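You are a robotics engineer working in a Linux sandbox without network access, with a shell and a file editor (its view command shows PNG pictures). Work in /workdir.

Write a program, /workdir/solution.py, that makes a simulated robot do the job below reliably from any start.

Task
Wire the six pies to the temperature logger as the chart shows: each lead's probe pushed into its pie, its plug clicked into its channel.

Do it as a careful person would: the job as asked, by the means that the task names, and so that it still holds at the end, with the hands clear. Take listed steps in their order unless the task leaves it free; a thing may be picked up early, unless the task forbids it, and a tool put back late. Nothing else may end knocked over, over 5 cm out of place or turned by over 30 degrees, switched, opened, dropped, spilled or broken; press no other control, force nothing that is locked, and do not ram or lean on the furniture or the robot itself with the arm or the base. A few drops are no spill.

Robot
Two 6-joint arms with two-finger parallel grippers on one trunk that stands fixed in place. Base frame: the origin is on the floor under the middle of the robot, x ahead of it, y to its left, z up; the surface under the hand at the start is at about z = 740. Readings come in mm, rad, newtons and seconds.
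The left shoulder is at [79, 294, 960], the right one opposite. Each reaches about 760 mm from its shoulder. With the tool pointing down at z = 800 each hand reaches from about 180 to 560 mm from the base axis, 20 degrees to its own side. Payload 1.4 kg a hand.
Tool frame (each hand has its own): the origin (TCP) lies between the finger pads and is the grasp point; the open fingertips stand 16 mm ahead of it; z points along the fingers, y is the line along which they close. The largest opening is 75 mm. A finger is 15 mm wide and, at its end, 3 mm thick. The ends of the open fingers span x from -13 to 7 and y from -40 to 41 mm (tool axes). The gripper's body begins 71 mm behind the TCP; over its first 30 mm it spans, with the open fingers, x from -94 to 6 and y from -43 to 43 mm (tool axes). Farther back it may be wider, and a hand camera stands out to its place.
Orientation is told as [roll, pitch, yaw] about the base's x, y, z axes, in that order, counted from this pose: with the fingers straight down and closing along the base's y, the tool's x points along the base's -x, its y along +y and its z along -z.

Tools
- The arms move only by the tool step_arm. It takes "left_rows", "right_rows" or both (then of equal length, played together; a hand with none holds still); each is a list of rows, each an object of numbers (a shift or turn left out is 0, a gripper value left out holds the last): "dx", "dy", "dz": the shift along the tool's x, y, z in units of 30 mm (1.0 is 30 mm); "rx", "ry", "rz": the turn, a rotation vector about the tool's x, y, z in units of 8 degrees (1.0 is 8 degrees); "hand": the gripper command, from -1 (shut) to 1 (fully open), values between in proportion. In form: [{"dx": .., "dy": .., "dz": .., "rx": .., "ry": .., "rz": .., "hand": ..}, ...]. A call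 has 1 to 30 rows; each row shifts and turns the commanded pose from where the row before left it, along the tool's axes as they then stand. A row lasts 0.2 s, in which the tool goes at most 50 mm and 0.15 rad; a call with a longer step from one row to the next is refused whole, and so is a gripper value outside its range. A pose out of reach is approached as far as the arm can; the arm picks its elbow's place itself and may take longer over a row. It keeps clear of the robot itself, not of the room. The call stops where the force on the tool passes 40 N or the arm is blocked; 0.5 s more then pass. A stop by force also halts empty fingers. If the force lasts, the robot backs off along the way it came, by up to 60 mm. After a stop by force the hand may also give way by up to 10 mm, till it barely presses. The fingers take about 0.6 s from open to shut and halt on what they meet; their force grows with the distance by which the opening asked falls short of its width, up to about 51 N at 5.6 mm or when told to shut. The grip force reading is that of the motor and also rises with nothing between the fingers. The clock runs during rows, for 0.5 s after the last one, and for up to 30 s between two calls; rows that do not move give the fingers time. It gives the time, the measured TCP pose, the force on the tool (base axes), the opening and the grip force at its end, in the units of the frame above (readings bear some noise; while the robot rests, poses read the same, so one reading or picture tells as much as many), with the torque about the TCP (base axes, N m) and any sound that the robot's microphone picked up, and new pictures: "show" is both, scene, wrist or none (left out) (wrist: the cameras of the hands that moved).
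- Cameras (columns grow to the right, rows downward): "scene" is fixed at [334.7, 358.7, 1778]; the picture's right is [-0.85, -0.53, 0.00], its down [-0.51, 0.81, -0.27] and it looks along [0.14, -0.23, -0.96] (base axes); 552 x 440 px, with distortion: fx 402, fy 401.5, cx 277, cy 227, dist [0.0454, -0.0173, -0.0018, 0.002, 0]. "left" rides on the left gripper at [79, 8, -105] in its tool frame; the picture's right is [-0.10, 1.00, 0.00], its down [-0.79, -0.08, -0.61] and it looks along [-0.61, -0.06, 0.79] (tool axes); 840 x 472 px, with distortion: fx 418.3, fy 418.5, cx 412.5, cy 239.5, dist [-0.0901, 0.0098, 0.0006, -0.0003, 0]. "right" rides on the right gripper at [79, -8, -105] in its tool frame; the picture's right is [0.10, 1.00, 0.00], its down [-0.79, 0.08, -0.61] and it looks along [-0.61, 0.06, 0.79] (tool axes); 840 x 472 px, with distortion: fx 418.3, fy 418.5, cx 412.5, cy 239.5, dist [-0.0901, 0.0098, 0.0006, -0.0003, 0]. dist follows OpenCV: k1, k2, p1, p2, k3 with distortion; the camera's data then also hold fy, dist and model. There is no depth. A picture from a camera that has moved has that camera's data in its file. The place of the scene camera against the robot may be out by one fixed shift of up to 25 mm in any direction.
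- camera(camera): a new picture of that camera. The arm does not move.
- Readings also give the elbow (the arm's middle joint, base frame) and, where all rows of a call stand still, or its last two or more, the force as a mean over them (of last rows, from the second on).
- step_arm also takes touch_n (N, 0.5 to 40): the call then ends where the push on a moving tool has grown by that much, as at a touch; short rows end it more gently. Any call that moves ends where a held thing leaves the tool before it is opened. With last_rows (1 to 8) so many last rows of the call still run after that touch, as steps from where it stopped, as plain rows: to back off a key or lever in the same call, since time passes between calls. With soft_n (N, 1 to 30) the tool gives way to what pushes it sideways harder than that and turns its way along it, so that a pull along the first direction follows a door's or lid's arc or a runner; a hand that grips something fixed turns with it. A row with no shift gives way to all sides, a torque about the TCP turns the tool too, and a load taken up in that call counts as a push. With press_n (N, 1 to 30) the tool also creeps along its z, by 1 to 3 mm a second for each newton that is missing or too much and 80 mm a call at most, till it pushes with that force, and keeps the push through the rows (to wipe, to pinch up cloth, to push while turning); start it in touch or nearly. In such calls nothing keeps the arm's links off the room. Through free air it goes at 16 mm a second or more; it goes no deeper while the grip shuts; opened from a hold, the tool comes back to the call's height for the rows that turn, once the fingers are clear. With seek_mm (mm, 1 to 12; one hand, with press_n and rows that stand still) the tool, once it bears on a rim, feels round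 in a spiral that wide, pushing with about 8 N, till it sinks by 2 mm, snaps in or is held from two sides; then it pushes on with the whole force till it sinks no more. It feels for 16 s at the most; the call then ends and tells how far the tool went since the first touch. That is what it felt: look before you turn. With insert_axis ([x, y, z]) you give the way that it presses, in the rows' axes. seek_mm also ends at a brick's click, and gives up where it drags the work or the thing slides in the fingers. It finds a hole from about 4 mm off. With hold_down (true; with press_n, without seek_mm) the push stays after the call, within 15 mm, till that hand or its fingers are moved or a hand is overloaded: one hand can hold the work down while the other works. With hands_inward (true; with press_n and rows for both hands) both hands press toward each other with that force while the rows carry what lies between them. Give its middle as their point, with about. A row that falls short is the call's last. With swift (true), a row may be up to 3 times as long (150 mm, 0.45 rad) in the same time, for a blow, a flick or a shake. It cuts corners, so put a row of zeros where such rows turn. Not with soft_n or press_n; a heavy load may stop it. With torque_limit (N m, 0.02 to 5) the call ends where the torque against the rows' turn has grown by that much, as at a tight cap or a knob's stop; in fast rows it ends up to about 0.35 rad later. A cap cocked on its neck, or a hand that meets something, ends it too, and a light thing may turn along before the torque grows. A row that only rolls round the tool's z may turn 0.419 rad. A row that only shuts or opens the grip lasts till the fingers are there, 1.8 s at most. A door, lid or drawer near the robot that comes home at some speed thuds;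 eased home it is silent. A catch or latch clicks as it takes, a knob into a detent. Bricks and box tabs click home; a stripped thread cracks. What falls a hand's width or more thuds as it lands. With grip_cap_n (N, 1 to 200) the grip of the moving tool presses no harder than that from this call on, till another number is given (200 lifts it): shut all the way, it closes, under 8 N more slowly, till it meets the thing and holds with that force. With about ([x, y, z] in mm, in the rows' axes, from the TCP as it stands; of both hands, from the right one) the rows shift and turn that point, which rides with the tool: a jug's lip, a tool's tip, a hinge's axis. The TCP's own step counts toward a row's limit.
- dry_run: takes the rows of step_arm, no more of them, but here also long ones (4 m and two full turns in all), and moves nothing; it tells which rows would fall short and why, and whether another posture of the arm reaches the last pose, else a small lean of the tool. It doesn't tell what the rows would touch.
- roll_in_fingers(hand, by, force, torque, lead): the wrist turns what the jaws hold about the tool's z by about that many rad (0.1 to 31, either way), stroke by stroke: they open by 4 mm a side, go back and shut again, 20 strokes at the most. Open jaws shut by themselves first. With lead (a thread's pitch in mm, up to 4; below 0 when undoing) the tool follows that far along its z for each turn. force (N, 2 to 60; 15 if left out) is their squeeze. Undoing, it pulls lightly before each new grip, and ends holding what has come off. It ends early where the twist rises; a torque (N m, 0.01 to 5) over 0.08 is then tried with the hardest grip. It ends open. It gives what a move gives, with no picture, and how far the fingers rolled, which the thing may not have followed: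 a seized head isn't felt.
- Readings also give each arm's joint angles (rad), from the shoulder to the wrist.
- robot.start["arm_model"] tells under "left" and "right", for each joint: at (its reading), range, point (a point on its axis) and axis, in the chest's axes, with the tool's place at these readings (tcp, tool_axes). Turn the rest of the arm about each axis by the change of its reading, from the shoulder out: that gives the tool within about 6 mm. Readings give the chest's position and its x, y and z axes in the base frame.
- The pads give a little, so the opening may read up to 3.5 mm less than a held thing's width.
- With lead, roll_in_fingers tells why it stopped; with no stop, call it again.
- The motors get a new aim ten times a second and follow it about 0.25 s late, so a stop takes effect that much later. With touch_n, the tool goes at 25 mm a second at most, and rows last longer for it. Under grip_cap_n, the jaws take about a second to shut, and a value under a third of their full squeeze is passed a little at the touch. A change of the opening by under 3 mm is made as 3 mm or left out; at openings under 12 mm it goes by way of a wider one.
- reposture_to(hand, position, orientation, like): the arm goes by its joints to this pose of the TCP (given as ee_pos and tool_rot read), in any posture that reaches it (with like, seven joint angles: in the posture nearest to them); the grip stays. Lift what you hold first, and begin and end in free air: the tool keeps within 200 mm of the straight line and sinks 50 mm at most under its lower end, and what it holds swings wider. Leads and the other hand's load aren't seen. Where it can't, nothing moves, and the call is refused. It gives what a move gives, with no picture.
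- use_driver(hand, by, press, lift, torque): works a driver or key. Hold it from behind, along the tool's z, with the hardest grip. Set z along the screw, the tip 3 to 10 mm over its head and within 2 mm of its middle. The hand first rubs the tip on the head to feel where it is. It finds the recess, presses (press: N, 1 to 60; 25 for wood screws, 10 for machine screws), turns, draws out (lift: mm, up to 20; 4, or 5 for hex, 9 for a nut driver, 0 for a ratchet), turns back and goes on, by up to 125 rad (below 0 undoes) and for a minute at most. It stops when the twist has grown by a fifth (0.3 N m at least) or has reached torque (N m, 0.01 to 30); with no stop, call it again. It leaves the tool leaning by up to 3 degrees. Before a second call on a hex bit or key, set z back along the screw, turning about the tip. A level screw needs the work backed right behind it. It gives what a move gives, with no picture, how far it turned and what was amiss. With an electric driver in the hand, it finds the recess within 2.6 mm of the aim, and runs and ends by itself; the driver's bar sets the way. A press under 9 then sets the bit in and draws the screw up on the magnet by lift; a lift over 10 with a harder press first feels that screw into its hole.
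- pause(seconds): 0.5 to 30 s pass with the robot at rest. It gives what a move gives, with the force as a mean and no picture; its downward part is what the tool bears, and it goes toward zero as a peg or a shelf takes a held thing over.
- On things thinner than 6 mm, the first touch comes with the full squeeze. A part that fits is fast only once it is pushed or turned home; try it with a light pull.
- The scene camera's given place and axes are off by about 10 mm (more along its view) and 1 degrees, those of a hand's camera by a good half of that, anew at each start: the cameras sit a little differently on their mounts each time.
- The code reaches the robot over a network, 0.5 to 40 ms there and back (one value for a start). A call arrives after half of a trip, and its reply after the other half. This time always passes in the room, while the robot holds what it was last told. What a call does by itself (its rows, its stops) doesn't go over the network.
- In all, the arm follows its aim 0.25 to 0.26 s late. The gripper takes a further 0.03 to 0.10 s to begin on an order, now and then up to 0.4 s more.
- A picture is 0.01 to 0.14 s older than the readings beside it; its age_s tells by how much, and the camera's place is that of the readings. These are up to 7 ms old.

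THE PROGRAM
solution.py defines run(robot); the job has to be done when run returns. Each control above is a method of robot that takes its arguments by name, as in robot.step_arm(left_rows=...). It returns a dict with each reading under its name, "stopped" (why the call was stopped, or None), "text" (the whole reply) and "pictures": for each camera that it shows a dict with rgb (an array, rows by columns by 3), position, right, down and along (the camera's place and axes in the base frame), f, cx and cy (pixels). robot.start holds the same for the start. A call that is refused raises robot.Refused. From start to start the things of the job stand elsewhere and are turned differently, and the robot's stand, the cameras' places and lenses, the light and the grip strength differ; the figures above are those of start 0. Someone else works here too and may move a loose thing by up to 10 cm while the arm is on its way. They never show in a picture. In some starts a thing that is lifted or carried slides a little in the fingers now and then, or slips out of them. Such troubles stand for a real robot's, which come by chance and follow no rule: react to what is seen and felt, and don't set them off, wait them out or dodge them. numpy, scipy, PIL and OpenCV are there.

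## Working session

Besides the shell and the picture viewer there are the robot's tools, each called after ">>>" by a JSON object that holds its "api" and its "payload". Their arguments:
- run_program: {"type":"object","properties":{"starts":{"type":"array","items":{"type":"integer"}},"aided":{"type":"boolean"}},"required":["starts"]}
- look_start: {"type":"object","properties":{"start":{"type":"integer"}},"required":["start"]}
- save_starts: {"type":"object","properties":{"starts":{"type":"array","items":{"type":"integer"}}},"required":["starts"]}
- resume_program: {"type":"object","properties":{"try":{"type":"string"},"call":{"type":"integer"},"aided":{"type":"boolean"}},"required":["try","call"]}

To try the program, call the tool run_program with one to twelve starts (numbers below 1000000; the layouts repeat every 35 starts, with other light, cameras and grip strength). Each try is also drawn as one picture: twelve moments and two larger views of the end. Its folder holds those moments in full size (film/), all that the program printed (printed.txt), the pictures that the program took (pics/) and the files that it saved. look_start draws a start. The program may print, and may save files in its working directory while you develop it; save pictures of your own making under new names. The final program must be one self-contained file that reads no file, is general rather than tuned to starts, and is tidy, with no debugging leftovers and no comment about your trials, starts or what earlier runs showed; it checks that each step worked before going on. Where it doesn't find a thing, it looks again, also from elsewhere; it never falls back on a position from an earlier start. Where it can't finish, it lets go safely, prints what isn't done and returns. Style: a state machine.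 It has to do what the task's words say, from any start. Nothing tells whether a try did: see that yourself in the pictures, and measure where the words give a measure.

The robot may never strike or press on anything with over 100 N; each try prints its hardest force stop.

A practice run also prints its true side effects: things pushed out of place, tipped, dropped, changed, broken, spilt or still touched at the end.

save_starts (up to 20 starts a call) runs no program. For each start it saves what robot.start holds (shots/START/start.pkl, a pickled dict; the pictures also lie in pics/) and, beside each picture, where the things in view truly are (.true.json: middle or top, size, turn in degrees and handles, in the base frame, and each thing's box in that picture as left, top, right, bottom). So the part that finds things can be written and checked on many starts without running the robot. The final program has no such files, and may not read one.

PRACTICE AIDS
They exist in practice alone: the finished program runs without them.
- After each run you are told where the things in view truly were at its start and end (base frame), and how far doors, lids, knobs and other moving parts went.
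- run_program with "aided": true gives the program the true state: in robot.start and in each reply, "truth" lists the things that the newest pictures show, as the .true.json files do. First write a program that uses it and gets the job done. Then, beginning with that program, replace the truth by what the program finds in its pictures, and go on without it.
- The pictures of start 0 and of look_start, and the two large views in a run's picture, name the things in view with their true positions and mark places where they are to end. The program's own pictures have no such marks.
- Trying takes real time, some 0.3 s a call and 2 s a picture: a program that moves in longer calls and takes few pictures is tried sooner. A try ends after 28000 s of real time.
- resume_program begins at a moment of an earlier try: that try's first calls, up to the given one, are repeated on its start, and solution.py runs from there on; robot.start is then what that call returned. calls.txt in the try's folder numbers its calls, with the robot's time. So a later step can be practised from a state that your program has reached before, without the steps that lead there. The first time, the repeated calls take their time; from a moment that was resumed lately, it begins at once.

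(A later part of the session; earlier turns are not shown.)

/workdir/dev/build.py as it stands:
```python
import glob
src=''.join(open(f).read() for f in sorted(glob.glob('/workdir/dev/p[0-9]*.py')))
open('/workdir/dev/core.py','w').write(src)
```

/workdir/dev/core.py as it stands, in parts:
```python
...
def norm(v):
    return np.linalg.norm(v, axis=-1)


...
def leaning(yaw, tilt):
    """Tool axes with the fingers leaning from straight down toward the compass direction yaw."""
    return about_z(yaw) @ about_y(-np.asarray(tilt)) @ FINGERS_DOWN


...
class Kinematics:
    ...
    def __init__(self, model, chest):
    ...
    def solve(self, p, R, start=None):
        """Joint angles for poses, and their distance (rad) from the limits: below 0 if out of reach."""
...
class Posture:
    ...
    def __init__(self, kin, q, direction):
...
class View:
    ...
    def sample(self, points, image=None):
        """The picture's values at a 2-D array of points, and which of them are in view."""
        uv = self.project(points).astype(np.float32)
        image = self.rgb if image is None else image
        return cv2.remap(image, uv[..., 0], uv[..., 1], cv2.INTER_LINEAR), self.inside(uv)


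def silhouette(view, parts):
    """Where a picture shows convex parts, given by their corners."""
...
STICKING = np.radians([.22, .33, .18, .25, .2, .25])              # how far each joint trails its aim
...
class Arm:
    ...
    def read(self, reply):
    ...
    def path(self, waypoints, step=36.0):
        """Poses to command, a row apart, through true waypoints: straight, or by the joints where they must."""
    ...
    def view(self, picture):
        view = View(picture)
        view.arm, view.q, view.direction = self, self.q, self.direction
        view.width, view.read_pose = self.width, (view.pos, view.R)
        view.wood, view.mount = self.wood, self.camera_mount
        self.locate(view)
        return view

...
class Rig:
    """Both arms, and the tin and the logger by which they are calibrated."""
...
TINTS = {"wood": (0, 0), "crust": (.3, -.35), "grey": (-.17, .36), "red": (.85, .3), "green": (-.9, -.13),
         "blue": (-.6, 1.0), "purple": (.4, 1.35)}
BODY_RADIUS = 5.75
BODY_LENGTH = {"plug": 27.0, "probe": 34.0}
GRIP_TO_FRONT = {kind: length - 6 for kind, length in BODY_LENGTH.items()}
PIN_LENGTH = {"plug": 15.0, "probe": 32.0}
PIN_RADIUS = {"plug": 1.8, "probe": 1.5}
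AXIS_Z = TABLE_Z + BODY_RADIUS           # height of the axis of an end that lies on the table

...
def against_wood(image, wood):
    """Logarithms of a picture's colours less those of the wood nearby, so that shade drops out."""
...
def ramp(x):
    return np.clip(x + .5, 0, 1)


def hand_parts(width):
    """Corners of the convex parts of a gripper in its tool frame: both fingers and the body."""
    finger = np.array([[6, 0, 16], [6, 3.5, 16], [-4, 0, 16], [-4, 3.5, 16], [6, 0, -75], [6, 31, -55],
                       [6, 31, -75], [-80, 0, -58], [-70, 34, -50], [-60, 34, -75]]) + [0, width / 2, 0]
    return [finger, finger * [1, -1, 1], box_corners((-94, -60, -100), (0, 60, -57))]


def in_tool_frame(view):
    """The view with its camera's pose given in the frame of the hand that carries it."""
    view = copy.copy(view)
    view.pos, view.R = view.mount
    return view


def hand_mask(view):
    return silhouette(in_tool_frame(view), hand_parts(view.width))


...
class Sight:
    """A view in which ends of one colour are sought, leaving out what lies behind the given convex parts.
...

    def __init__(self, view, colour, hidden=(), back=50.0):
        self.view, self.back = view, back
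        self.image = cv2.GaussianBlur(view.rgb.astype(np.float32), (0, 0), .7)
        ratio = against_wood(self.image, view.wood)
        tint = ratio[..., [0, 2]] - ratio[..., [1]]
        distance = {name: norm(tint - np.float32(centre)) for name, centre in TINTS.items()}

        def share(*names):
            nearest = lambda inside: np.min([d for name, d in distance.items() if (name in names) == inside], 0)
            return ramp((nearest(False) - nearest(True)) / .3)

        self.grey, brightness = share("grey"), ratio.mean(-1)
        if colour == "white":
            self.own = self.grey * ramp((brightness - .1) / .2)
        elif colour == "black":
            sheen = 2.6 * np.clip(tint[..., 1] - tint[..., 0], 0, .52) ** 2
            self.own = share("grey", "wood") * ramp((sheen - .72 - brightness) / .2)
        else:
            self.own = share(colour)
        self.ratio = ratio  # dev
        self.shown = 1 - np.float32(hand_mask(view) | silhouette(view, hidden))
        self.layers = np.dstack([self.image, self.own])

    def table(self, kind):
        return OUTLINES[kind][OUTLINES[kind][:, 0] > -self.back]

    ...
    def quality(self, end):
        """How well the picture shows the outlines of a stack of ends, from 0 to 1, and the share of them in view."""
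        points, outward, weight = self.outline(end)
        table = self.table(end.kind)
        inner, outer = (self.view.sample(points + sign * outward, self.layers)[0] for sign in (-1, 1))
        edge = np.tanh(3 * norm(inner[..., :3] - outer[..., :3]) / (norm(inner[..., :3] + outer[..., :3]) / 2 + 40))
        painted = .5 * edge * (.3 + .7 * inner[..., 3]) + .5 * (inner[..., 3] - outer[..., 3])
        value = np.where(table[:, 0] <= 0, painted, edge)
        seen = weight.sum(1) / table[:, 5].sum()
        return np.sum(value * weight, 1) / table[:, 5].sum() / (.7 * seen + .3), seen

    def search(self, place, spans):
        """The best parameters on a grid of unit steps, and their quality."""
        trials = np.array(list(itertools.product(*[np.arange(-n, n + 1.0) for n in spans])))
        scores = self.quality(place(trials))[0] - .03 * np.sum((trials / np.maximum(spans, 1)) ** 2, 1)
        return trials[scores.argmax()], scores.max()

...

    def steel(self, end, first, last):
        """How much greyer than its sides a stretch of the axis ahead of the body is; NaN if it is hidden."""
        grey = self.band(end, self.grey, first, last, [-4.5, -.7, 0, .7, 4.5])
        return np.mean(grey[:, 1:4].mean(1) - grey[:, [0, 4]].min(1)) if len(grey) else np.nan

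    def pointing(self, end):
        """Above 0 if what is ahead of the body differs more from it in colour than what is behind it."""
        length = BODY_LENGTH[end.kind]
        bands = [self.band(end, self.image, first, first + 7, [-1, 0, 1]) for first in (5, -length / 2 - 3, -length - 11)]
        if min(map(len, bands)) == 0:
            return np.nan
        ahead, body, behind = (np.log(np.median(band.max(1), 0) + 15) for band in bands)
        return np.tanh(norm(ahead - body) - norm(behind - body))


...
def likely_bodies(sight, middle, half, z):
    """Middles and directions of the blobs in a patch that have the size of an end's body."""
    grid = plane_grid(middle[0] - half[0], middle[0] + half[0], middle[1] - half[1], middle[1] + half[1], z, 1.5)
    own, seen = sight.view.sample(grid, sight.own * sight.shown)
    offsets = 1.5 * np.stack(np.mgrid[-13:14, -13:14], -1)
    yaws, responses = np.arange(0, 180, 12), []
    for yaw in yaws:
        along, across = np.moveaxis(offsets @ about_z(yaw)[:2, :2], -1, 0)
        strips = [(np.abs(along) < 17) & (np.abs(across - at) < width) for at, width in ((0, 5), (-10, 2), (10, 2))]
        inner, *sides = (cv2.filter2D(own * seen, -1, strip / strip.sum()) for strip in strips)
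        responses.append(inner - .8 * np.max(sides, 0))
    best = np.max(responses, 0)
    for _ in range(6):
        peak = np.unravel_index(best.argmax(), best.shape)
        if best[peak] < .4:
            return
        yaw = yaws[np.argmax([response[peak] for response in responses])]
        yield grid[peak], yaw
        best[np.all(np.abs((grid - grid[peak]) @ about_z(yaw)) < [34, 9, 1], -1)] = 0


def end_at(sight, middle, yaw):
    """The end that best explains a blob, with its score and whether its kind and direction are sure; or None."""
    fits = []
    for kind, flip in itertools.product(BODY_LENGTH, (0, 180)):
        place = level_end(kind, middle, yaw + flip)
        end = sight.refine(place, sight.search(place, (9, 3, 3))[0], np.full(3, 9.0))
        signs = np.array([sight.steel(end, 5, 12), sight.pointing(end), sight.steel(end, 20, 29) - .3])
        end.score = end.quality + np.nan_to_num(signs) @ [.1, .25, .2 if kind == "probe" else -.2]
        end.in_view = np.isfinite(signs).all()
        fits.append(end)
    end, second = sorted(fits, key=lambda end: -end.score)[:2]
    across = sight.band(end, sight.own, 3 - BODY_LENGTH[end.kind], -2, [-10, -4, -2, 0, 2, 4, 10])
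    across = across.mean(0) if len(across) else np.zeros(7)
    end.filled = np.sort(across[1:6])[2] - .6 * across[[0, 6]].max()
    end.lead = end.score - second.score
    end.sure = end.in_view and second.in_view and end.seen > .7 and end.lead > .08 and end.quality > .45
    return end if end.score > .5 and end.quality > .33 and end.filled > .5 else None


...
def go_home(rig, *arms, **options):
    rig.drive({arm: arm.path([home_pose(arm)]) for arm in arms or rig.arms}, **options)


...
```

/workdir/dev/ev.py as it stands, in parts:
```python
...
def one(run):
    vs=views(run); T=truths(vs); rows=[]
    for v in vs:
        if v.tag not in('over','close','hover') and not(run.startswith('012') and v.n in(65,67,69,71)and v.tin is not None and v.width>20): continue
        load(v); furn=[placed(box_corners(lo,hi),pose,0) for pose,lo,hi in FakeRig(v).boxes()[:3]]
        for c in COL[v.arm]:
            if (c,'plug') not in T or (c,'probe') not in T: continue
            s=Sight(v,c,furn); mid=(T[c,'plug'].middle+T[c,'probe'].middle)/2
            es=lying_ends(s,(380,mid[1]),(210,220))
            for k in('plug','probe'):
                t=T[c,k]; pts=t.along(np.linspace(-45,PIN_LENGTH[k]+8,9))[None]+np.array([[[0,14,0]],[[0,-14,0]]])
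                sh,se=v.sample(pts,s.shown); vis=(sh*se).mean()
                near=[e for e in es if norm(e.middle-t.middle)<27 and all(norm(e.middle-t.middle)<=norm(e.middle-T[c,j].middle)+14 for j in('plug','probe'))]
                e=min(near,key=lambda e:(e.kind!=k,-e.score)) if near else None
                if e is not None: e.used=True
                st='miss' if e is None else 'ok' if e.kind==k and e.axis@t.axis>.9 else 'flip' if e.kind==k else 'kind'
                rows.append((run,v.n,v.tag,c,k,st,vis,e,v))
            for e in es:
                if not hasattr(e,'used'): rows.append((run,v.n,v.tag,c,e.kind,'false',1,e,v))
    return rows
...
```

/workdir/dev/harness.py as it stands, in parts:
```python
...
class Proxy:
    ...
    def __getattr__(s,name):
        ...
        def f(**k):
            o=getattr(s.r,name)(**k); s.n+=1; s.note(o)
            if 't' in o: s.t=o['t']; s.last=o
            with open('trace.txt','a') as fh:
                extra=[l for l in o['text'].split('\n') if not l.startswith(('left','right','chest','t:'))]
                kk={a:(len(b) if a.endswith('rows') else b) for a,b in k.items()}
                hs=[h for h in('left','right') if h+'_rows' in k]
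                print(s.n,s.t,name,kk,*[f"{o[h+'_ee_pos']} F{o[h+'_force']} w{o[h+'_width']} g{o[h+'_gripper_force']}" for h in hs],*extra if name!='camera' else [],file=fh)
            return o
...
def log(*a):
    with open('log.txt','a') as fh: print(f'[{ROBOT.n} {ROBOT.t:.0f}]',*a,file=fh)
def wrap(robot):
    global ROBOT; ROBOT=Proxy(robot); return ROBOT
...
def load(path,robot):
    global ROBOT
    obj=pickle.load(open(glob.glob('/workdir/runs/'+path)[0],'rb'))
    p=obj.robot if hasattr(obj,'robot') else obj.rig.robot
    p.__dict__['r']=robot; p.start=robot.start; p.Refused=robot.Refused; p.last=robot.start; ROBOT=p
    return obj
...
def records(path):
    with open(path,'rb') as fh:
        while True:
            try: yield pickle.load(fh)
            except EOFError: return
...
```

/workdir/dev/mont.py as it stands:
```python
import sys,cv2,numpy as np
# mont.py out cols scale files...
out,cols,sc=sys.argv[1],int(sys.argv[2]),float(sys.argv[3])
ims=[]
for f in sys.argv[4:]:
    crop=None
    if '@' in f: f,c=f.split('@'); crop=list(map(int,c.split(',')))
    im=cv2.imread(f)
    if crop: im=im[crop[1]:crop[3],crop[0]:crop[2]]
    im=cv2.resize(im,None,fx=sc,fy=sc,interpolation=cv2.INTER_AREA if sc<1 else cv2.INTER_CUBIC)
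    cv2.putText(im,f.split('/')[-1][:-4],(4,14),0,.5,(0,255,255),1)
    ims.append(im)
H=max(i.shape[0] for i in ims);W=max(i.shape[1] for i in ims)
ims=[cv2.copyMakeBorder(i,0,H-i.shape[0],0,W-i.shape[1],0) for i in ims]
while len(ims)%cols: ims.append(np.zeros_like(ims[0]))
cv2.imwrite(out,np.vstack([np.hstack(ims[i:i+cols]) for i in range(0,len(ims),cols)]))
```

View /workdir/tmp/m.png

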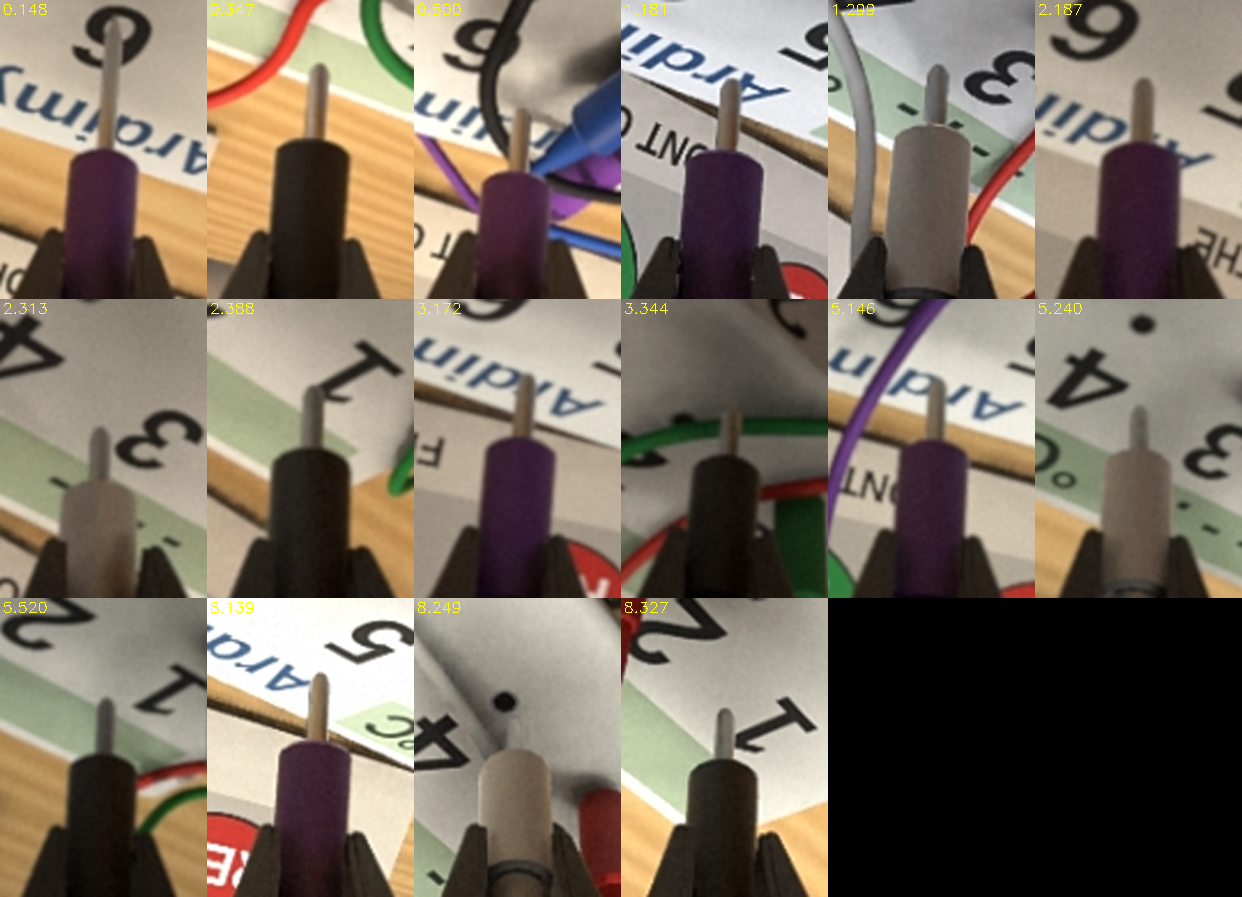

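```bash
cd /workdir; cat runs/*/trace.txt 2>/dev/null | sed -E 's/.* g[0-9.]+//' | sed -E 's/[0-9]+(\.[0-9]+)?/N/g' | grep -v "^N N" | sort | uniq -c | sort -rn | cut -c1-330 | head -20; grep -h RESYNC runs/01[3-8]*/log.txt | cut -c1-120 | head -30; cat > dev/t24.py <<'E'
import sys,glob; sys.path.insert(0,'dev')
from core import *
import harness as H
rows=[r for f in glob.glob('runs/017*/trail.pkl') for n,r in H.records(f) if np.ndim(r[4])==0 and r[4]>0]
for name in('left','right'):
    R=[r for r in rows if r[0]==name]
    q=np.array([r[1] for r in R]); tr=np.degrees([r[2] for r in R]); way=np.array([r[3] for r in R])
    print(name,len(R),'mean',tr.mean(0).round(2).tolist(),'sd',tr.std(0).round(2).tolist(), 'sd after way',(tr-np.degrees(STICKING)*way).std(0).round(2).tolist())
E
python3 dev/t24.py
```

```text
   2396 
    780  stops so far: N, the hardest at N N
     13  heard: snap
      3  stops so far: N, the hardest at N N stopped in row N (right hand): the force on the tool passed its limit at N N (the readings are from after the stop); the commanded pose is now the measured one
      3  heard: thud stops so far: N, the hardest at N N
      3  heard: thud
      2  stops so far: N, the hardest at N N stopped in row N (right hand): the force on the tool changed by as much as was asked; the commanded pose now lies on the row's line, as far along as the tool got
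      2  heard: thud stopped in row N (left hand): the held thing left the tool; the commanded pose is now the measured one
      1  stops so far: N, the hardest at N N stopped in row N (left hand): the force on the tool passed its limit at N N (the readings are from after the stop); the commanded pose is now the measured one
      1  stops so far: N stopped in row N (left hand): the arm was blocked; the commanded pose is now the measured one
      1  heard: thud stops so far: N, the hardest at N N stopped in row N (left hand): the held thing left the tool; the commanded pose is now the measured one
      1  heard: snap stops so far: N, the hardest at N N stopped in row N (left hand): the force on the tool passed its limit at N N (the readings are from after the stop); the commanded pose is now the measured one
      1  heard: snap stops so far: N, the hardest at N N
[81 77] RESYNC left None [12.5 -1.4 -7.7]
[110 125] RESYNC left None [-6.   1.8 17.2]
[176 207] RESYNC right stopped in row 2 (right hand): the force on the tool passed its limit at 98 N (the readings are f
[218 271] RESYNC left None [15.7 -3.2  2.1]
[224 282] RESYNC left None [-14.5   2.7  -1.3]
[519 632] RESYNC left None [10.7 33.   1.7]
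[602 719] RESYNC left None [ 9.9 33.2  0.8]
[253 279] RESYNC left stopped in row 2 (left hand): the force on the tool passed its limit at 40 N (the readings are fro
[452 490] RESYNC left None [ -7.9   3.5 -15.5]
[581 628] RESYNC left None [15.9 51.4  0.5]
[258 286] RESYNC right stopped in row 5 (left hand): the held thing left the tool; the commanded pose is now the measure
[277 308] RESYNC left stopped in row 3 (left hand): the force on the tool passed its limit at 41 N (the readings are fro
[282 314] RESYNC left None [-12.3   8.8   1.4]
[283 315] RESYNC left None [  1.9  -1.6 -16.7]
[495 542] RESYNC right stopped in row 6 (left hand): the held thing left the tool; the commanded pose is now the measure
[576 641] RESYNC right None [ 36.2 -12.6 -17.7]
[598 664] RESYNC right None [ 19.6 -80.    0.3]
[316 345] RESYNC right None [14.4  3.1  3.6]
[343 394] RESYNC right None [-18.2  -6.9 -12.9]
[403 467] RESYNC right None [ 24.1 -91.   -1.8]
[441 504] RESYNC right None [ 19.5 -91.9   0.7]
[96 99] RESYNC right stopped in row 6 (left hand): the held thing left the tool; the commanded pose is now the measured 
[465 522] RESYNC right None [ 30.3 -87.8  -3.1]
[544 614] RESYNC right None [  49.9 -186.9   -1.2]
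[576 653] RESYNC left None [28.5 -3.5 -5.8]
left 487 mean [-0.06, 0.09, -0.09, 0.06, -0.13, -0.06] sd [0.29, 0.59, 0.83, 0.63, 0.36, 0.34] sd after way [0.27, 0.49, 0.79, 0.6, 0.33, 0.3]
right 479 mean [0.0, 0.16, -0.16, -0.11, -0.06, -0.05] sd [0.26, 0.59, 0.9, 0.69, 0.3, 0.34] sd after way [0.26, 0.51, 0.88, 0.67, 0.27, 0.31]
```

```bash
cd /workdir; for x in 0:519 2:581 2:576 2:598 3:316 3:403 8:544 8:576; do s=${x%:*}; n=${x#*:}; echo "-- $x"; grep "^\[$n .*RESYNC" runs/017_start$s/log.txt | cut -c1-80; grep "^$((n-2)) \|^$((n-1)) \|^$n " runs/017_start$s/trace.txt | grep -v camera | cut -c1-120; done; python3 - <<'E'
import pickle,numpy as np
d=pickle.load(open('/workdir/shots/0/start.pkl','rb'))
np.set_printoptions(precision=2,suppress=True)
for k,v in d['arm_model']['left'].items(): print(k,np.array(v).tolist())
E
```

```text
-- 0:519
[519 632] RESYNC left None [10.7 33.   1.7]
517 629.6 step_arm {'left_rows': 5} [221.0, 498.6, 929.3] F[3.9, 2.6, 0.6] w74.9 g0.1 stops so far: 1, the hardest at 98
519 631.6 step_arm {'left_rows': 6} [171.4, 327.8, 928.6] F[2.7, 2.1, 0.9] w74.9 g0.1 stops so far: 1, the hardest at 98
-- 2:581
581 645.9 step_arm {'right_rows': 2} [428.0, -233.8, 921.5] F[-2.1, 0.3, -0.9] w30.4 g0.0 stops so far: 1, the hardest a
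-- 2:576
[576 641] RESYNC right None [ 36.2 -12.6 -17.7]
574 638.9 step_arm {'right_rows': 8} [237.3, -269.7, 886.0] F[0.3, -1.1, 2.0] w74.8 g0.1 stops so far: 1, the hardest at
576 640.8 step_arm {'right_rows': 8} [198.6, -254.1, 907.1] F[1.1, 0.1, -0.2] w74.8 g0.0 stops so far: 1, the hardest at
-- 2:598
[598 664] RESYNC right None [ 19.6 -80.    0.3]
596 661.6 step_arm {'right_rows': 5} [210.7, -444.1, 926.6] F[4.4, -1.8, 0.6] w74.8 g0.1 stops so far: 1, the hardest at
598 663.6 step_arm {'right_rows': 6} [182.0, -321.5, 925.1] F[0.4, -1.3, 1.4] w74.8 g0.1 stops so far: 1, the hardest at
-- 3:316
[316 345] RESYNC right None [14.4  3.1  3.6]
314 341.7 step_arm {'left_rows': 7} [278.1, -164.8, 940.3] F[-2.4, -2.9, -2.2] w0.0 g45.0
315 343.6 step_arm {'left_rows': 7} [282.2, -166.6, 950.2] F[-2.9, -2.4, -2.7] w0.0 g44.9
316 344.9 step_arm {'right_rows': 1, 'grip_cap_n': 200} [301.5, -157.0, 945.1] F[0.9, 0.4, -0.4] w10.3 g59.0
-- 3:403
[403 467] RESYNC right None [ 24.1 -91.   -1.8]
401 465.1 step_arm {'right_rows': 6} [213.1, -445.8, 921.3] F[3.1, -2.3, 0.5] w74.8 g0.1
403 466.8 step_arm {'right_rows': 6} [189.4, -331.4, 920.3] F[-0.4, -1.2, -0.4] w74.8 g0.1
-- 8:544
[544 614] RESYNC right None [  49.9 -186.9   -1.2]
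542 612.2 step_arm {'right_rows': 5} [214.3, -345.7, 917.4] F[3.1, -0.6, 0.8] w75.0 g0.1
544 613.7 step_arm {'right_rows': 7} [207.3, -322.7, 917.4] F[1.8, -1.2, 0.2] w75.0 g0.0
-- 8:576
[576 653] RESYNC left None [28.5 -3.5 -5.8]
574 651.1 step_arm {'left_rows': 9} [358.2, 261.4, 880.9] F[-4.3, 1.2, -0.2] w74.8 g0.1
576 653.4 step_arm {'left_rows': 9} [187.1, 269.7, 919.0] F[1.7, -0.8, 0.9] w74.8 g0.1
at [0.30316, 0.26599, 0.0, 1.52681, 1.34425, 1.57743, 0.30596]
range [[-2.58309, 3.01942], [-1.53589, 2.05949], [0.0, 0.0], [0.03491, 3.05433], [-1.53589, 1.53589], [0.03491, 3.10669], [-2.05949, 2.05949]]
point [[60.0, 300.0, -40.9], [79.1, 294.0, 0.0], [79.1, 294.0, 0.0], [145.3, 273.3, 254.7], [386.0, 198.0, 259.3], [424.0, 186.1, 185.5], [386.5, 198.1, 150.0]]
axis [[0.0, 0.0, -1.0], [0.2986, 0.9544, 0.0], [0.0, 0.0, 0.0], [0.2986, 0.9544, 0.0], [0.2986, 0.9544, 0.0], [0.9544, -0.2986, 0.0045], [-0.0063, -0.005, 1.0]]
slides [False, False, False, False, False, False, False]
tcp [343.4, 198.6, 18.7]
tool_axes [[-1.0, -0.0028, -0.0063], [-0.0028, 1.0, 0.0049], [0.0063, 0.005, -1.0]]
```

```bash
cd /workdir; cat > solution.py <<'E'
import sys; sys.path.insert(0,'/workdir/dev')
from core import *
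import harness as H, re
def run(robot):
    robot=H.wrap(robot); rig=Rig(robot); go_home(rig); arm=rig.left
    first=True
    for (tilt,yaw,z) in [(0,0,760),(0,0,830),(0,0,920),(20,0,830),(35,0,830),(35,-30,830),(35,-60,830),(35,0,920),(70,-90,920),(26,-100,990)]:
        out=[]
        for y in (360,300,200,100,0,-100,-200):
            keep=arm.commanded
            xs=np.arange(330,100,-10.)
            poses=[(np.array([330,y,920.]),leaning(yaw,tilt))]+[(np.array([x,y,z]),leaning(yaw,tilt)) for x in xs]
            rows=arm.rows(poses); arm.commanded=keep
            try: r=robot.dry_run(left_rows=rows)
            except robot.Refused as e: print('refused',e); continue
            room=arm.kin.solve(np.array([p for p,R in poses[1:]]),leaning(yaw,tilt),arm.q)[1]
            H.log(tilt,yaw,z,y,'mine',xs[room>0].min() if (room>0).any() else None,r['text'][:400].replace('\n',' / '))
E
```

```text
(no output)
```

>>> {"api": "run_program", "payload": {"starts": [1]}}

```text
start 1: the program crashed; ended at 2 s after 2 calls; force stops 0; side effects: none; picture: runs/019_start1/film.png
truly, at the start (base frame, mm): red lead middle [410.0, 470.0, 743.0]; red probe middle [275.0, 465.0, 746.0], turned -80.0 degrees; red plug middle [288.0, 429.0, 746.0], turned -80.0 degrees; blue lead middle [503.0, 339.0, 744.0]; blue probe middle [375.0, 387.0, 746.0], turned -102.0 degrees; blue plug middle [378.0, 345.0, 746.0], turned -106.0 degrees; green lead middle [436.0, 317.0, 743.0]; green probe middle [303.0, 304.0, 746.0], turned -76.0 degrees; green plug middle [317.0, 269.0, 746.0], turned -76.0 degrees; black lead middle [473.0, -164.0, 743.0]; black probe middle [342.0, -135.0, 746.0], turned -94.0 degrees; black plug middle [345.0, -173.0, 746.0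], turned -94.0 degrees; white lead middle [365.0, -208.0, 743.0]; white probe middle [238.0, -164.0, 746.0], turned -101.0 degrees; white plug middle [237.0, -203.0, 746.0], turned -101.0 degrees; purple lead middle [431.0, -257.0, 744.0]
truly, at the end (base frame, mm): red lead middle [410.0, 470.0, 743.0]; red probe middle [275.0, 465.0, 746.0], turned -80.0 degrees; red plug middle [288.0, 429.0, 746.0], turned -80.0 degrees; blue lead middle [503.0, 339.0, 744.0]; blue probe middle [375.0, 387.0, 746.0], turned -102.0 degrees; blue plug middle [378.0, 345.0, 746.0], turned -106.0 degrees; green lead middle [436.0, 317.0, 743.0]; green probe middle [303.0, 304.0, 746.0], turned -76.0 degrees; green plug middle [317.0, 269.0, 746.0], turned -76.0 degrees; black lead middle [473.0, -164.0, 743.0]; black probe middle [342.0, -135.0, 746.0], turned -94.0 degrees; black plug middle [345.0, -173.0, 746.0], turned -94.0 degrees; white lead middle [365.0, -208.0, 743.0]; white probe middle [238.0, -164.0, 746.0], turned -101.0 degrees; white plug middle [237.0, -203.0, 746.0], turned -101.0 degrees; purple lead middle [431.0, -257.0, 744.0]
Traceback (most recent call last):
  File "solution.py", line 14, in run
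    try: r=robot.dry_run(left_rows=rows)
           ~~~~~~~~~~~~~^^^^^^^^^^^^^^^^
  File "/workdir/dev/harness.py", line 22, in f
    print(s.n,s.t,name,kk,*[f"{o[h+'_ee_pos']} F{o[h+'_force']} w{o[h+'_width']} g{o[h+'_gripper_force']}" for h in hs],*extra if name!='camera' else [],file=fh)
                               ~^^^^^^^^^^^^^
KeyError: 'left_ee_pos'
```

```bash
cd /workdir; sed -i "s/hs=\[h for h in('left','right') if h+'_rows' in k\]/hs=[h for h in('left','right') if h+'_rows' in k and h+'_ee_pos' in o]/" dev/harness.py
```

```text
(no output)
```

>>> {"api": "run_program", "payload": {"starts": [1]}}

```text
start 1: the program ran to its end; ended at 4 s after 71 calls; force stops 0; side effects: none; picture: runs/020_start1/film.png
truly, at the start (base frame, mm): red lead middle [410.0, 470.0, 743.0]; red probe middle [275.0, 465.0, 746.0], turned -80.0 degrees; red plug middle [288.0, 429.0, 746.0], turned -80.0 degrees; blue lead middle [503.0, 339.0, 744.0]; blue probe middle [375.0, 387.0, 746.0], turned -102.0 degrees; blue plug middle [378.0, 345.0, 746.0], turned -106.0 degrees; green lead middle [436.0, 317.0, 743.0]; green probe middle [303.0, 304.0, 746.0], turned -76.0 degrees; green plug middle [317.0, 269.0, 746.0], turned -76.0 degrees; black lead middle [473.0, -164.0, 743.0]; black probe middle [342.0, -135.0, 746.0], turned -94.0 degrees; black plug middle [345.0, -173.0, 746.0], turned -94.0 degrees; white lead middle [365.0, -208.0, 743.0]; white probe middle [238.0, -164.0, 746.0], turned -101.0 degrees; white plug middle [237.0, -203.0, 746.0], turned -101.0 degrees; purple lead middle [431.0, -257.0, 744.0]
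truly, at the end (base frame, mm): red lead middle [410.0, 470.0, 743.0]; red probe middle [275.0, 465.0, 746.0], turned -80.0 degrees; red plug middle [288.0, 429.0, 746.0], turned -80.0 degrees; blue lead middle [503.0, 339.0, 744.0]; blue probe middle [375.0, 387.0, 746.0], turned -102.0 degrees; blue plug middle [378.0, 345.0, 746.0], turned -106.0 degrees; green lead middle [436.0, 317.0, 743.0]; green probe middle [303.0, 304.0, 746.0], turned -76.0 degrees; green plug middle [317.0, 269.0, 746.0], turned -76.0 degrees; black lead middle [473.0, -164.0, 743.0]; black probe middle [342.0, -135.0, 746.0], turned -94.0 degrees; black plug middle [345.0, -173.0, 746.0], turned -94.0 degrees; white lead middle [365.0, -208.0, 743.0]; white probe middle [238.0, -164.0, 746.0], turned -101.0 degrees; white plug middle [237.0, -203.0, 746.0], turned -101.0 degrees; purple lead middle [431.0, -257.0, 744.0]
```

```bash
cd /workdir; head -4 runs/020_start1/log.txt | cut -c1-520
```

```text
[2 2] 0 0 760 360 mine 110.0 left hand would fall short: row 16, 17, 18, 19, 20, 21, 22, 23, 24 (row 16: the arm would meet the robot's body; short by 9.0 mm and 0.0 rad; no clear posture reaches the last pose from here)
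[3 2] 0 0 760 300 mine 120.0 left hand would fall short: row 15, 16, 17, 18, 19, 20, 21, 22, 23, 24 (row 15: the arm would meet the robot's body; short by 6.0 mm and 0.0 rad; no clear posture reaches the last pose from here)
[4 2] 0 0 760 200 mine 110.0 left hand would fall short: row 17, 18, 19, 20, 21, 22, 23, 24 (row 17: the arm would meet the robot's body; short by 12.0 mm and 0.0 rad; no clear posture reaches the last pose from here)
[5 2] 0 0 760 100 mine 110.0 left hand would fall short: row 19, 20, 21, 22, 23, 24 (row 19: the arm would meet the robot's body; short by 12.0 mm and 0.0 rad; no clear posture reaches the last pose from here)
```

```bash
cd /workdir; python3 - <<'E'
import re,sys; sys.path.insert(0,'dev')
from core import *
last=None
for l in open('runs/020_start1/log.txt'):
    w=l.split(); tilt,yaw,z,y=map(int,w[2:6]); m=re.search(r'\(row (\d+): ([^;]*); short by ([\d.]+)',l)
    if (tilt,yaw,z)!=last: print('\n',tilt,yaw,z,end=': '); last=(tilt,yaw,z)
    if m:
        k=int(m[1]); x=330-10*(k-2)+float(m[3]); cam=np.array([x,y,z])+leaning(yaw,tilt)@[79,8,-105]
        print(f"y{y}: x{x:.0f} cam({cam[0]:.0f},{cam[1]:.0f},{cam[2]:.0f}) {'body' if 'body' in m[2] else m[2][:14]}{'' if 'body' in m[2] else ' mine'+w[7]} |",end=' ')
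    else: print(f'y{y}: ok |',end=' ')
E
```

```text
 0 0 760: y360: x199 cam(120,368,865) body | y300: x206 cam(127,308,865) body | y200: x192 cam(113,208,865) body | y100: x172 cam(93,108,865) body | y0: x171 cam(92,8,865) body | y-100: x367 cam(288,-92,865) joint 4 at its mine110.0 | y-200: x466 cam(387,-192,865) joint 4 at its mine110.0 | 
 0 0 830: y360: x174 cam(95,368,935) body | y300: x229 cam(150,308,935) body | y200: x172 cam(93,208,935) body | y100: x171 cam(92,108,935) body | y0: x172 cam(93,8,935) body | y-100: x367 cam(288,-92,935) joint 4 at its mine110.0 | y-200: x466 cam(387,-192,935) joint 4 at its mine110.0 | 
 0 0 920: y360: x135 cam(56,368,1025) body | y300: x194 cam(115,308,1025) body | y200: x121 cam(42,208,1025) body | y100: ok | y0: ok | y-100: x367 cam(288,-92,1025) joint 4 at its mine110.0 | y-200: x466 cam(387,-192,1025) joint 4 at its mineNone | 
 20 0 830: y360: x203 cam(93,368,902) body | y300: x247 cam(137,308,902) body | y200: x182 cam(72,208,902) body | y100: x181 cam(71,108,902) body | y0: x181 cam(71,8,902) body | y-100: x181 cam(71,-92,902) body | y-200: x406 cam(296,-192,902) joint 4 at its mine110.0 | 
 35 0 830: y360: x255 cam(130,368,871) body | y300: x256 cam(131,308,871) body | y200: x252 cam(127,208,871) body | y100: x192 cam(67,108,871) body | y0: x192 cam(67,8,871) body | y-100: x192 cam(67,-92,871) body | y-200: x369 cam(244,-192,871) the arm can't  mine110.0 | 
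 35 -30 830: y360: x215 cam(111,429,871) body | y300: x231 cam(127,369,871) body | y200: x236 cam(132,269,871) body | y100: x216 cam(112,169,871) body | y0: x215 cam(111,69,871) body | y-100: x216 cam(112,-31,871) body | y-200: x216 cam(112,-131,871) body | 
 35 -60 830: y360: x226 cam(170,472,871) body | y300: x226 cam(170,412,871) body | y200: x226 cam(170,312,871) body | y100: x226 cam(170,212,871) body | y0: x226 cam(170,112,871) body | y-100: x226 cam(170,12,871) body | y-200: x226 cam(170,-88,871) body | 
 35 0 920: y360: x224 cam(99,368,961) body | y300: x284 cam(159,308,961) body | y200: x150 cam(25,208,961) body | y100: ok | y0: x139 cam(14,8,961) body | y-100: ok | y-200: x369 cam(244,-192,961) the arm can't  mineNone | 
 70 -90 920: y360: x353 cam(361,486,882) joint 4, 6 at  mineNone | y300: x352 cam(360,426,882) joint 6 at its mineNone | y200: x270 cam(278,326,882) joint 6 at its mine290.0 | y100: ok | y0: ok | y-100: ok | y-200: ok | 
 26 -100 990: y360: x388 cam(416,474,1050) joint 6 at its mineNone | y300: x261 cam(289,414,1050) joint 4 at its mine270.0 | y200: ok | y100: ok | y0: ok | y-100: ok | y-200: x366 cam(394,-86,1050) the arm can't  mine110.0 | 
```

```bash
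cd /workdir
ls runs/006_start1/pics runs/007_start1/pics runs/008_start1/pics | grep -v json | tail -42 | tr '\n' ' '; for r in 006 007; do ls runs/${r}_start1/pics/*right.png | tail -5; done > tmp/l.txt; python3 dev/mont.py tmp/m.png 4 0.7 $(sed 's/$/@200,60,640,400/' tmp/l.txt)
```

```text
runs/006_start1/pics: 080_left.png 082_left.png 090_left.png 096_left.png 099_left.png 101_left.png 103_left.png 106_right.png 108_right.png 109_left.png  runs/007_start1/pics: 111_left.png 113_right.png 114_left.png 117_right.png 118_left.png 120_right.png 121_left.png 124_right.png 125_left.png 127_right.png 128_left.png 132_right.png 133_left.png ls: cannot access 'runs/008_start1/pics': No such file or directory
```

View /workdir/tmp/m.png

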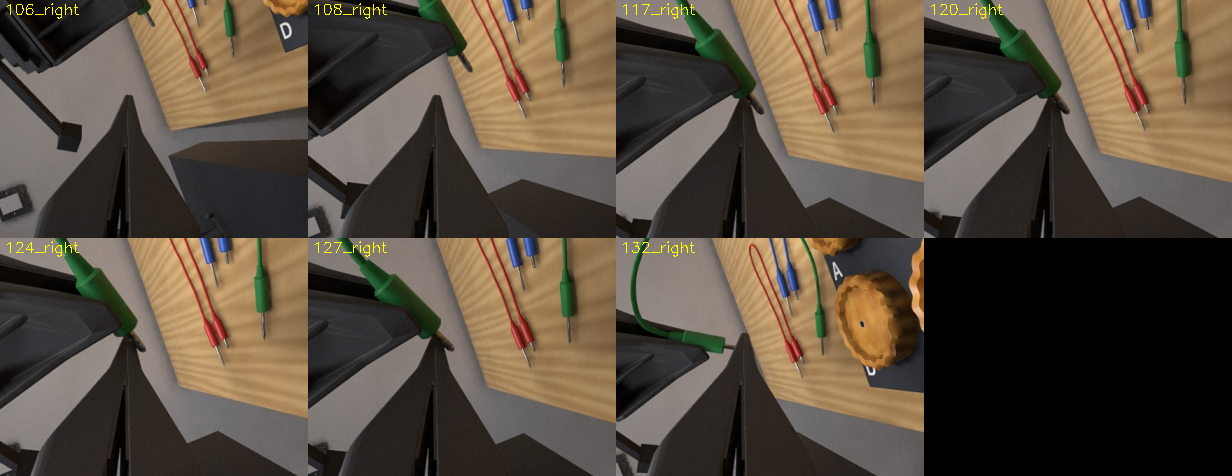

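```bash
cd /workdir; mkdir -p old; cp dev/p[0-9]*.py old/; cp dev/core.py old/core_v1.py; python3 dev/ev.py; python3 - <<'E'
import re
s=open('/workdir/dev/p3_ends.py').read()
s=s.replace('''BODY_RADIUS = 5.75
BODY_LENGTH = {"plug": 27.0, "probe": 34.0}
GRIP_TO_FRONT = {kind: length - 6 for kind, length in BODY_LENGTH.items()}
PIN_LENGTH = {"plug": 15.0, "probe": 32.0}
PIN_RADIUS = {"plug": 1.8, "probe": 1.5}
''','''BODY_RADIUS = 5.9
BODY_LENGTH = {"plug": 27.6, "probe": 33.6}
GRIP_TO_FRONT = {kind: length - 3.2 for kind, length in BODY_LENGTH.items()}
PIN_LENGTH = {"plug": 14.0, "probe": 32.0}
PIN_RADIUS = {"plug": 1.75, "probe": 1.5}
''')
a=s.index('    def __init__(self, view, colour, hidden=(), back=50.0):'); b=s.index('    def table(self, kind):')
s=s[:a]+'''    def __init__(self, view, colour, hidden=(), back=50.0):
        self.view, self.back = view, back
        self.image = cv2.GaussianBlur(view.rgb.astype(np.float32), (0, 0), .7)
        self.logs = np.log(self.image + 15)
        ratio = against_wood(self.image, view.wood)
        tint, brightness = ratio[..., [0, 2]] - ratio[..., [1]], ratio.mean(-1)
        distance = {name: norm(tint - np.float32(centre)) for name, centre in TINTS.items()}

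        def share(*names):
            nearest = lambda inside: np.min([d for name, d in distance.items() if (name in names) == inside], 0)
            return ramp((nearest(False) - nearest(True)) / .3)

        if colour == "white":
            self.own = share("grey") * ramp((brightness - .1) / .2)
        elif colour == "black":
            sheen = 2.6 * np.clip(tint[..., 1] - tint[..., 0], 0, .52) ** 2
            self.own = share("grey", "wood") * ramp((sheen - .72 - brightness) / .2)
        else:
            self.own = share(colour)
        self.bare = share("wood", "crust") * ramp((brightness + .65) / .25) * ramp((.4 - brightness) / .2)
        self.ratio = ratio  # dev
        self.shown = 1 - np.float32(silhouette(view, hidden))
        self.layers = np.dstack([self.logs, self.own])

'''+s[b:]
a=s.index('        inner, outer = (self.view.sample(points + sign * outward'); b=s.index('        seen = weight.sum(1)')
s=s[:a]+'''        inner, outer = (self.view.sample(points + sign * outward, self.layers)[0] for sign in (-1, 1))
        body, side = table[:, 0] <= 0, np.int32(table[:, 1] > 0)
        votes = weight[:, None] * (body & (side == [[0], [1]])) + 1e-6
        paint = (votes @ inner / votes.sum(-1, keepdims=True))[:, side]
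        unlike = lambda a, b: 1 - 1 / (1 + np.sum((a - b)[..., :3] ** 2, -1) / .06)
        edge = unlike(inner, outer)
        painted = (edge + unlike(outer, paint) - unlike(inner, paint)) * (.3 + .2 * inner[..., 3])
        value = np.where(body, painted, edge)
'''+s[b:]
a=s.index('    def steel(self'); b=s.index('    def pointing(self')
s=s[:a]+'''    def needle(self, end, first, last):
        """How clearly a thin line runs along the axis ahead of the body, from 0 to 1; NaN if it is hidden."""
        band = self.band(end, self.logs, first, last, [-3.6, -1.2, -.6, 0, .6, 1.2, 3.6])
        contrast = norm(band[:, 1:-1, None] - band[:, None, [0, -1]]).min(2).max(1)
        return np.tanh(np.median(contrast) ** 2 / .12) if len(band) else np.nan

'''+s[b:]
s=s.replace('''        bands = [self.band(end, self.image, first, first + 7, [-1, 0, 1])''','''        bands = [self.band(end, self.logs, first, first + 7, [-1, 0, 1])''').replace("(np.log(np.median(band.max(1), 0) + 15) for band in bands)","(np.median(band.max(1), 0) for band in bands)")
s=s.replace("signs = np.array([sight.steel(end, 5, 12), sight.pointing(end), sight.steel(end, 20, 29) - .3])","signs = np.array([sight.needle(end, 5, 11), sight.pointing(end), sight.needle(end, 19, 28) - .4])")
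s=s.replace("responses.append(inner - .8 * np.max(sides, 0))","responses.append(inner - .45 * np.sum(sides, 0))")
s=s.replace("end.filled = np.sort(across[1:6])[2] - .6 * across[[0, 6]].max()","end.filled = np.sort(across[1:6])[2] - .35 * across[[0, 6]].sum()")
s=s.replace('''def hand_mask(view):
    return silhouette(in_tool_frame(view), hand_parts(view.width))
''','''def own_hand(view):
    """The parts of the hand that carries the camera, in the frame in which the view's pose is given."""
    p, R = view.mount
    return [view.pos + (part - p) @ R @ view.R.T for part in hand_parts(view.width)]
''')
open('/workdir/dev/p3_ends.py','w').write(s)
s=open('/workdir/dev/ev.py').read()
s=s.replace("s=Sight(v,c,furn)","s=Sight(v,c,furn+own_hand(v))")
open('/workdir/dev/ev.py','w').write(s)
E
python3 dev/build.py; python3 dev/ev.py
```

```text
green {('ok', True): 55, ('kind', False): 1, ('ok', False): 1} ok score pct [0.78, 0.8, 0.97] q [0.51, 0.61, 0.75]
blue {('ok', True): 43, ('ok', False): 4, ('miss', False): 2, ('kind', True): 1, ('kind', False): 1} ok score pct [0.69, 0.72, 0.93] q [0.46, 0.49, 0.62]
red {('ok', True): 25, ('ok', False): 3} ok score pct [0.72, 0.81, 0.94] q [0.56, 0.6, 0.67]
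black {('ok', True): 82, ('ok', False): 12, ('flip', False): 4, ('kind', False): 2, ('false', False): 1} ok score pct [0.75, 0.81, 1.05] q [0.51, 0.6, 0.78]
white {('ok', False): 20, ('ok', True): 53, ('kind', False): 8, ('flip', False): 2, ('kind', True): 1, ('flip', True): 1} ok score pct [0.72, 0.8, 0.95] q [0.46, 0.52, 0.71]
7
green {('ok', True): 46, ('ok', False): 5, ('kind', False): 3, ('flip', False): 1, ('kind', True): 2} ok score pct [0.75, 0.8, 0.89] q [0.58, 0.61, 0.68]
blue {('ok', True): 35, ('ok', False): 11, ('miss', False): 1, ('kind', False): 2, ('kind', True): 3} ok score pct [0.54, 0.68, 0.89] q [0.36, 0.45, 0.59]
red {('ok', True): 23, ('ok', False): 5, ('kind', False): 1} ok score pct [0.75, 0.83, 0.92] q [0.6, 0.61, 0.65]
black {('ok', True): 92, ('ok', False): 8, ('kind', True): 1, ('false', False): 1} ok score pct [0.81, 0.84, 1.02] q [0.57, 0.61, 0.72]
white {('ok', True): 48, ('false', False): 1, ('ok', False): 18, ('kind', True): 6, ('flip', False): 2, ('kind', False): 10, ('flip', True): 1} ok score pct [0.69, 0.73, 0.84] q [0.45, 0.47, 0.6]
15
```

View /workdir/tmp/m.png

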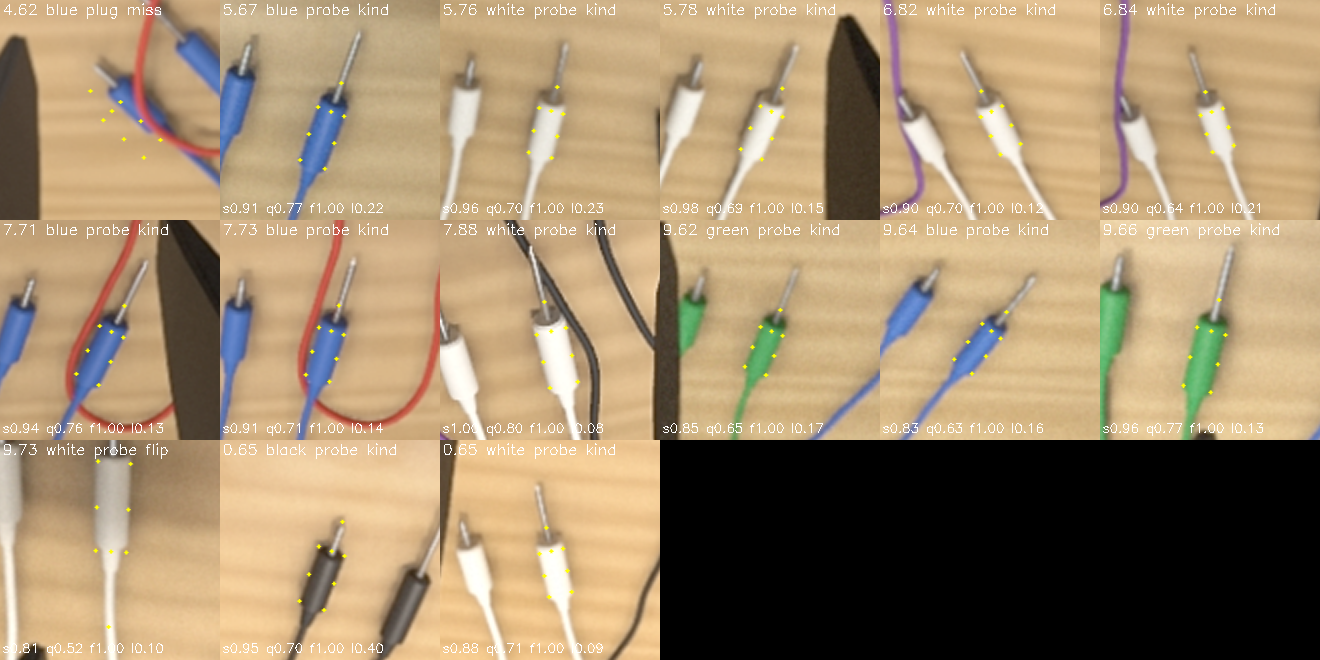

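```bash
cd /workdir; python3 - <<'E'
s=open('/workdir/dev/p3_ends.py').read()
s=s.replace("self.logs = np.log(self.image + 15)","self.logs = np.log(self.image + 15) @ np.float32(2 * np.eye(3) - 1 / 3)     # tints count double")
s=s.replace('''        body, side = table[:, 0] <= 0, np.int32(table[:, 1] > 0)''','''        body, side = table[:, 0] < 0, np.int32(table[:, 1] > 0)''')
s=s.replace("np.sum((a - b)[..., :3] ** 2, -1) / .06)","np.sum((a - b)[..., :3] ** 2, -1) / .12)")
s=s.replace('''        painted = (edge + unlike(outer, paint) - unlike(inner, paint)) * (.3 + .2 * inner[..., 3])
        value = np.where(body, painted, edge)
''','''        painted = np.maximum(unlike(outer, paint) - unlike(inner, paint), inner[..., 3] - outer[..., 3])
        value = np.where(table[:, 0] <= 0, (edge + painted) * (.3 + .2 * inner[..., 3]), edge)
''')
open('/workdir/dev/p3_ends.py','w').write(s)
E
python3 dev/build.py; python3 dev/ev.py; cat > dev/t25.py <<'E'
import sys; sys.path.insert(0,'dev')
from ev import *
from multiprocessing import Pool
def f(run):
    out=[]
    for x in one(run):
        if x[5]=='ok' and x[6]>.95:
            e=x[7]; s=Sight(x[8],x[3]); b=s.band(e,s.logs,19,28,[-3.6,-1.2,-.6,0,.6,1.2,3.6])
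            if len(b): out.append((x[4],np.median(norm(b[:,1:-1,None]-b[:,None,[0,-1]]).min(2).max(1))))
    return out
r=sum(Pool(2).map(f,['013_start5','013_start9','013_start6','013_start7']),[])
for k in('plug','probe'): print(k,np.percentile([v for a,v in r if a==k],[0,5,25,50,75,95,100]).round(2).tolist())
E
python3 dev/t25.py
```

```text
green {('ok', True): 56, ('ok', False): 1} ok score pct [0.95, 0.99, 1.08] q [0.62, 0.69, 0.8]
blue {('ok', True): 44, ('ok', False): 4, ('miss', False): 1, ('flip', False): 1, ('flip', True): 1, ('kind', False): 1} ok score pct [0.61, 0.87, 1.07] q [0.46, 0.55, 0.69]
red {('ok', True): 27, ('ok', False): 2} ok score pct [1.0, 1.05, 1.14] q [0.69, 0.69, 0.77]
black {('ok', True): 93, ('ok', False): 7, ('kind', False): 1} ok score pct [0.77, 0.92, 1.09] q [0.48, 0.64, 0.8]
white {('ok', False): 10, ('ok', True): 63, ('false', False): 2, ('kind', False): 4, ('kind', True): 6, ('flip', False): 2} ok score pct [0.83, 0.87, 0.98] q [0.51, 0.57, 0.72]
8
plug [0.02, 0.02, 0.03, 0.04, 0.05, 0.08, 0.51]
probe [0.43, 0.45, 0.52, 0.59, 0.71, 0.92, 0.98]
```

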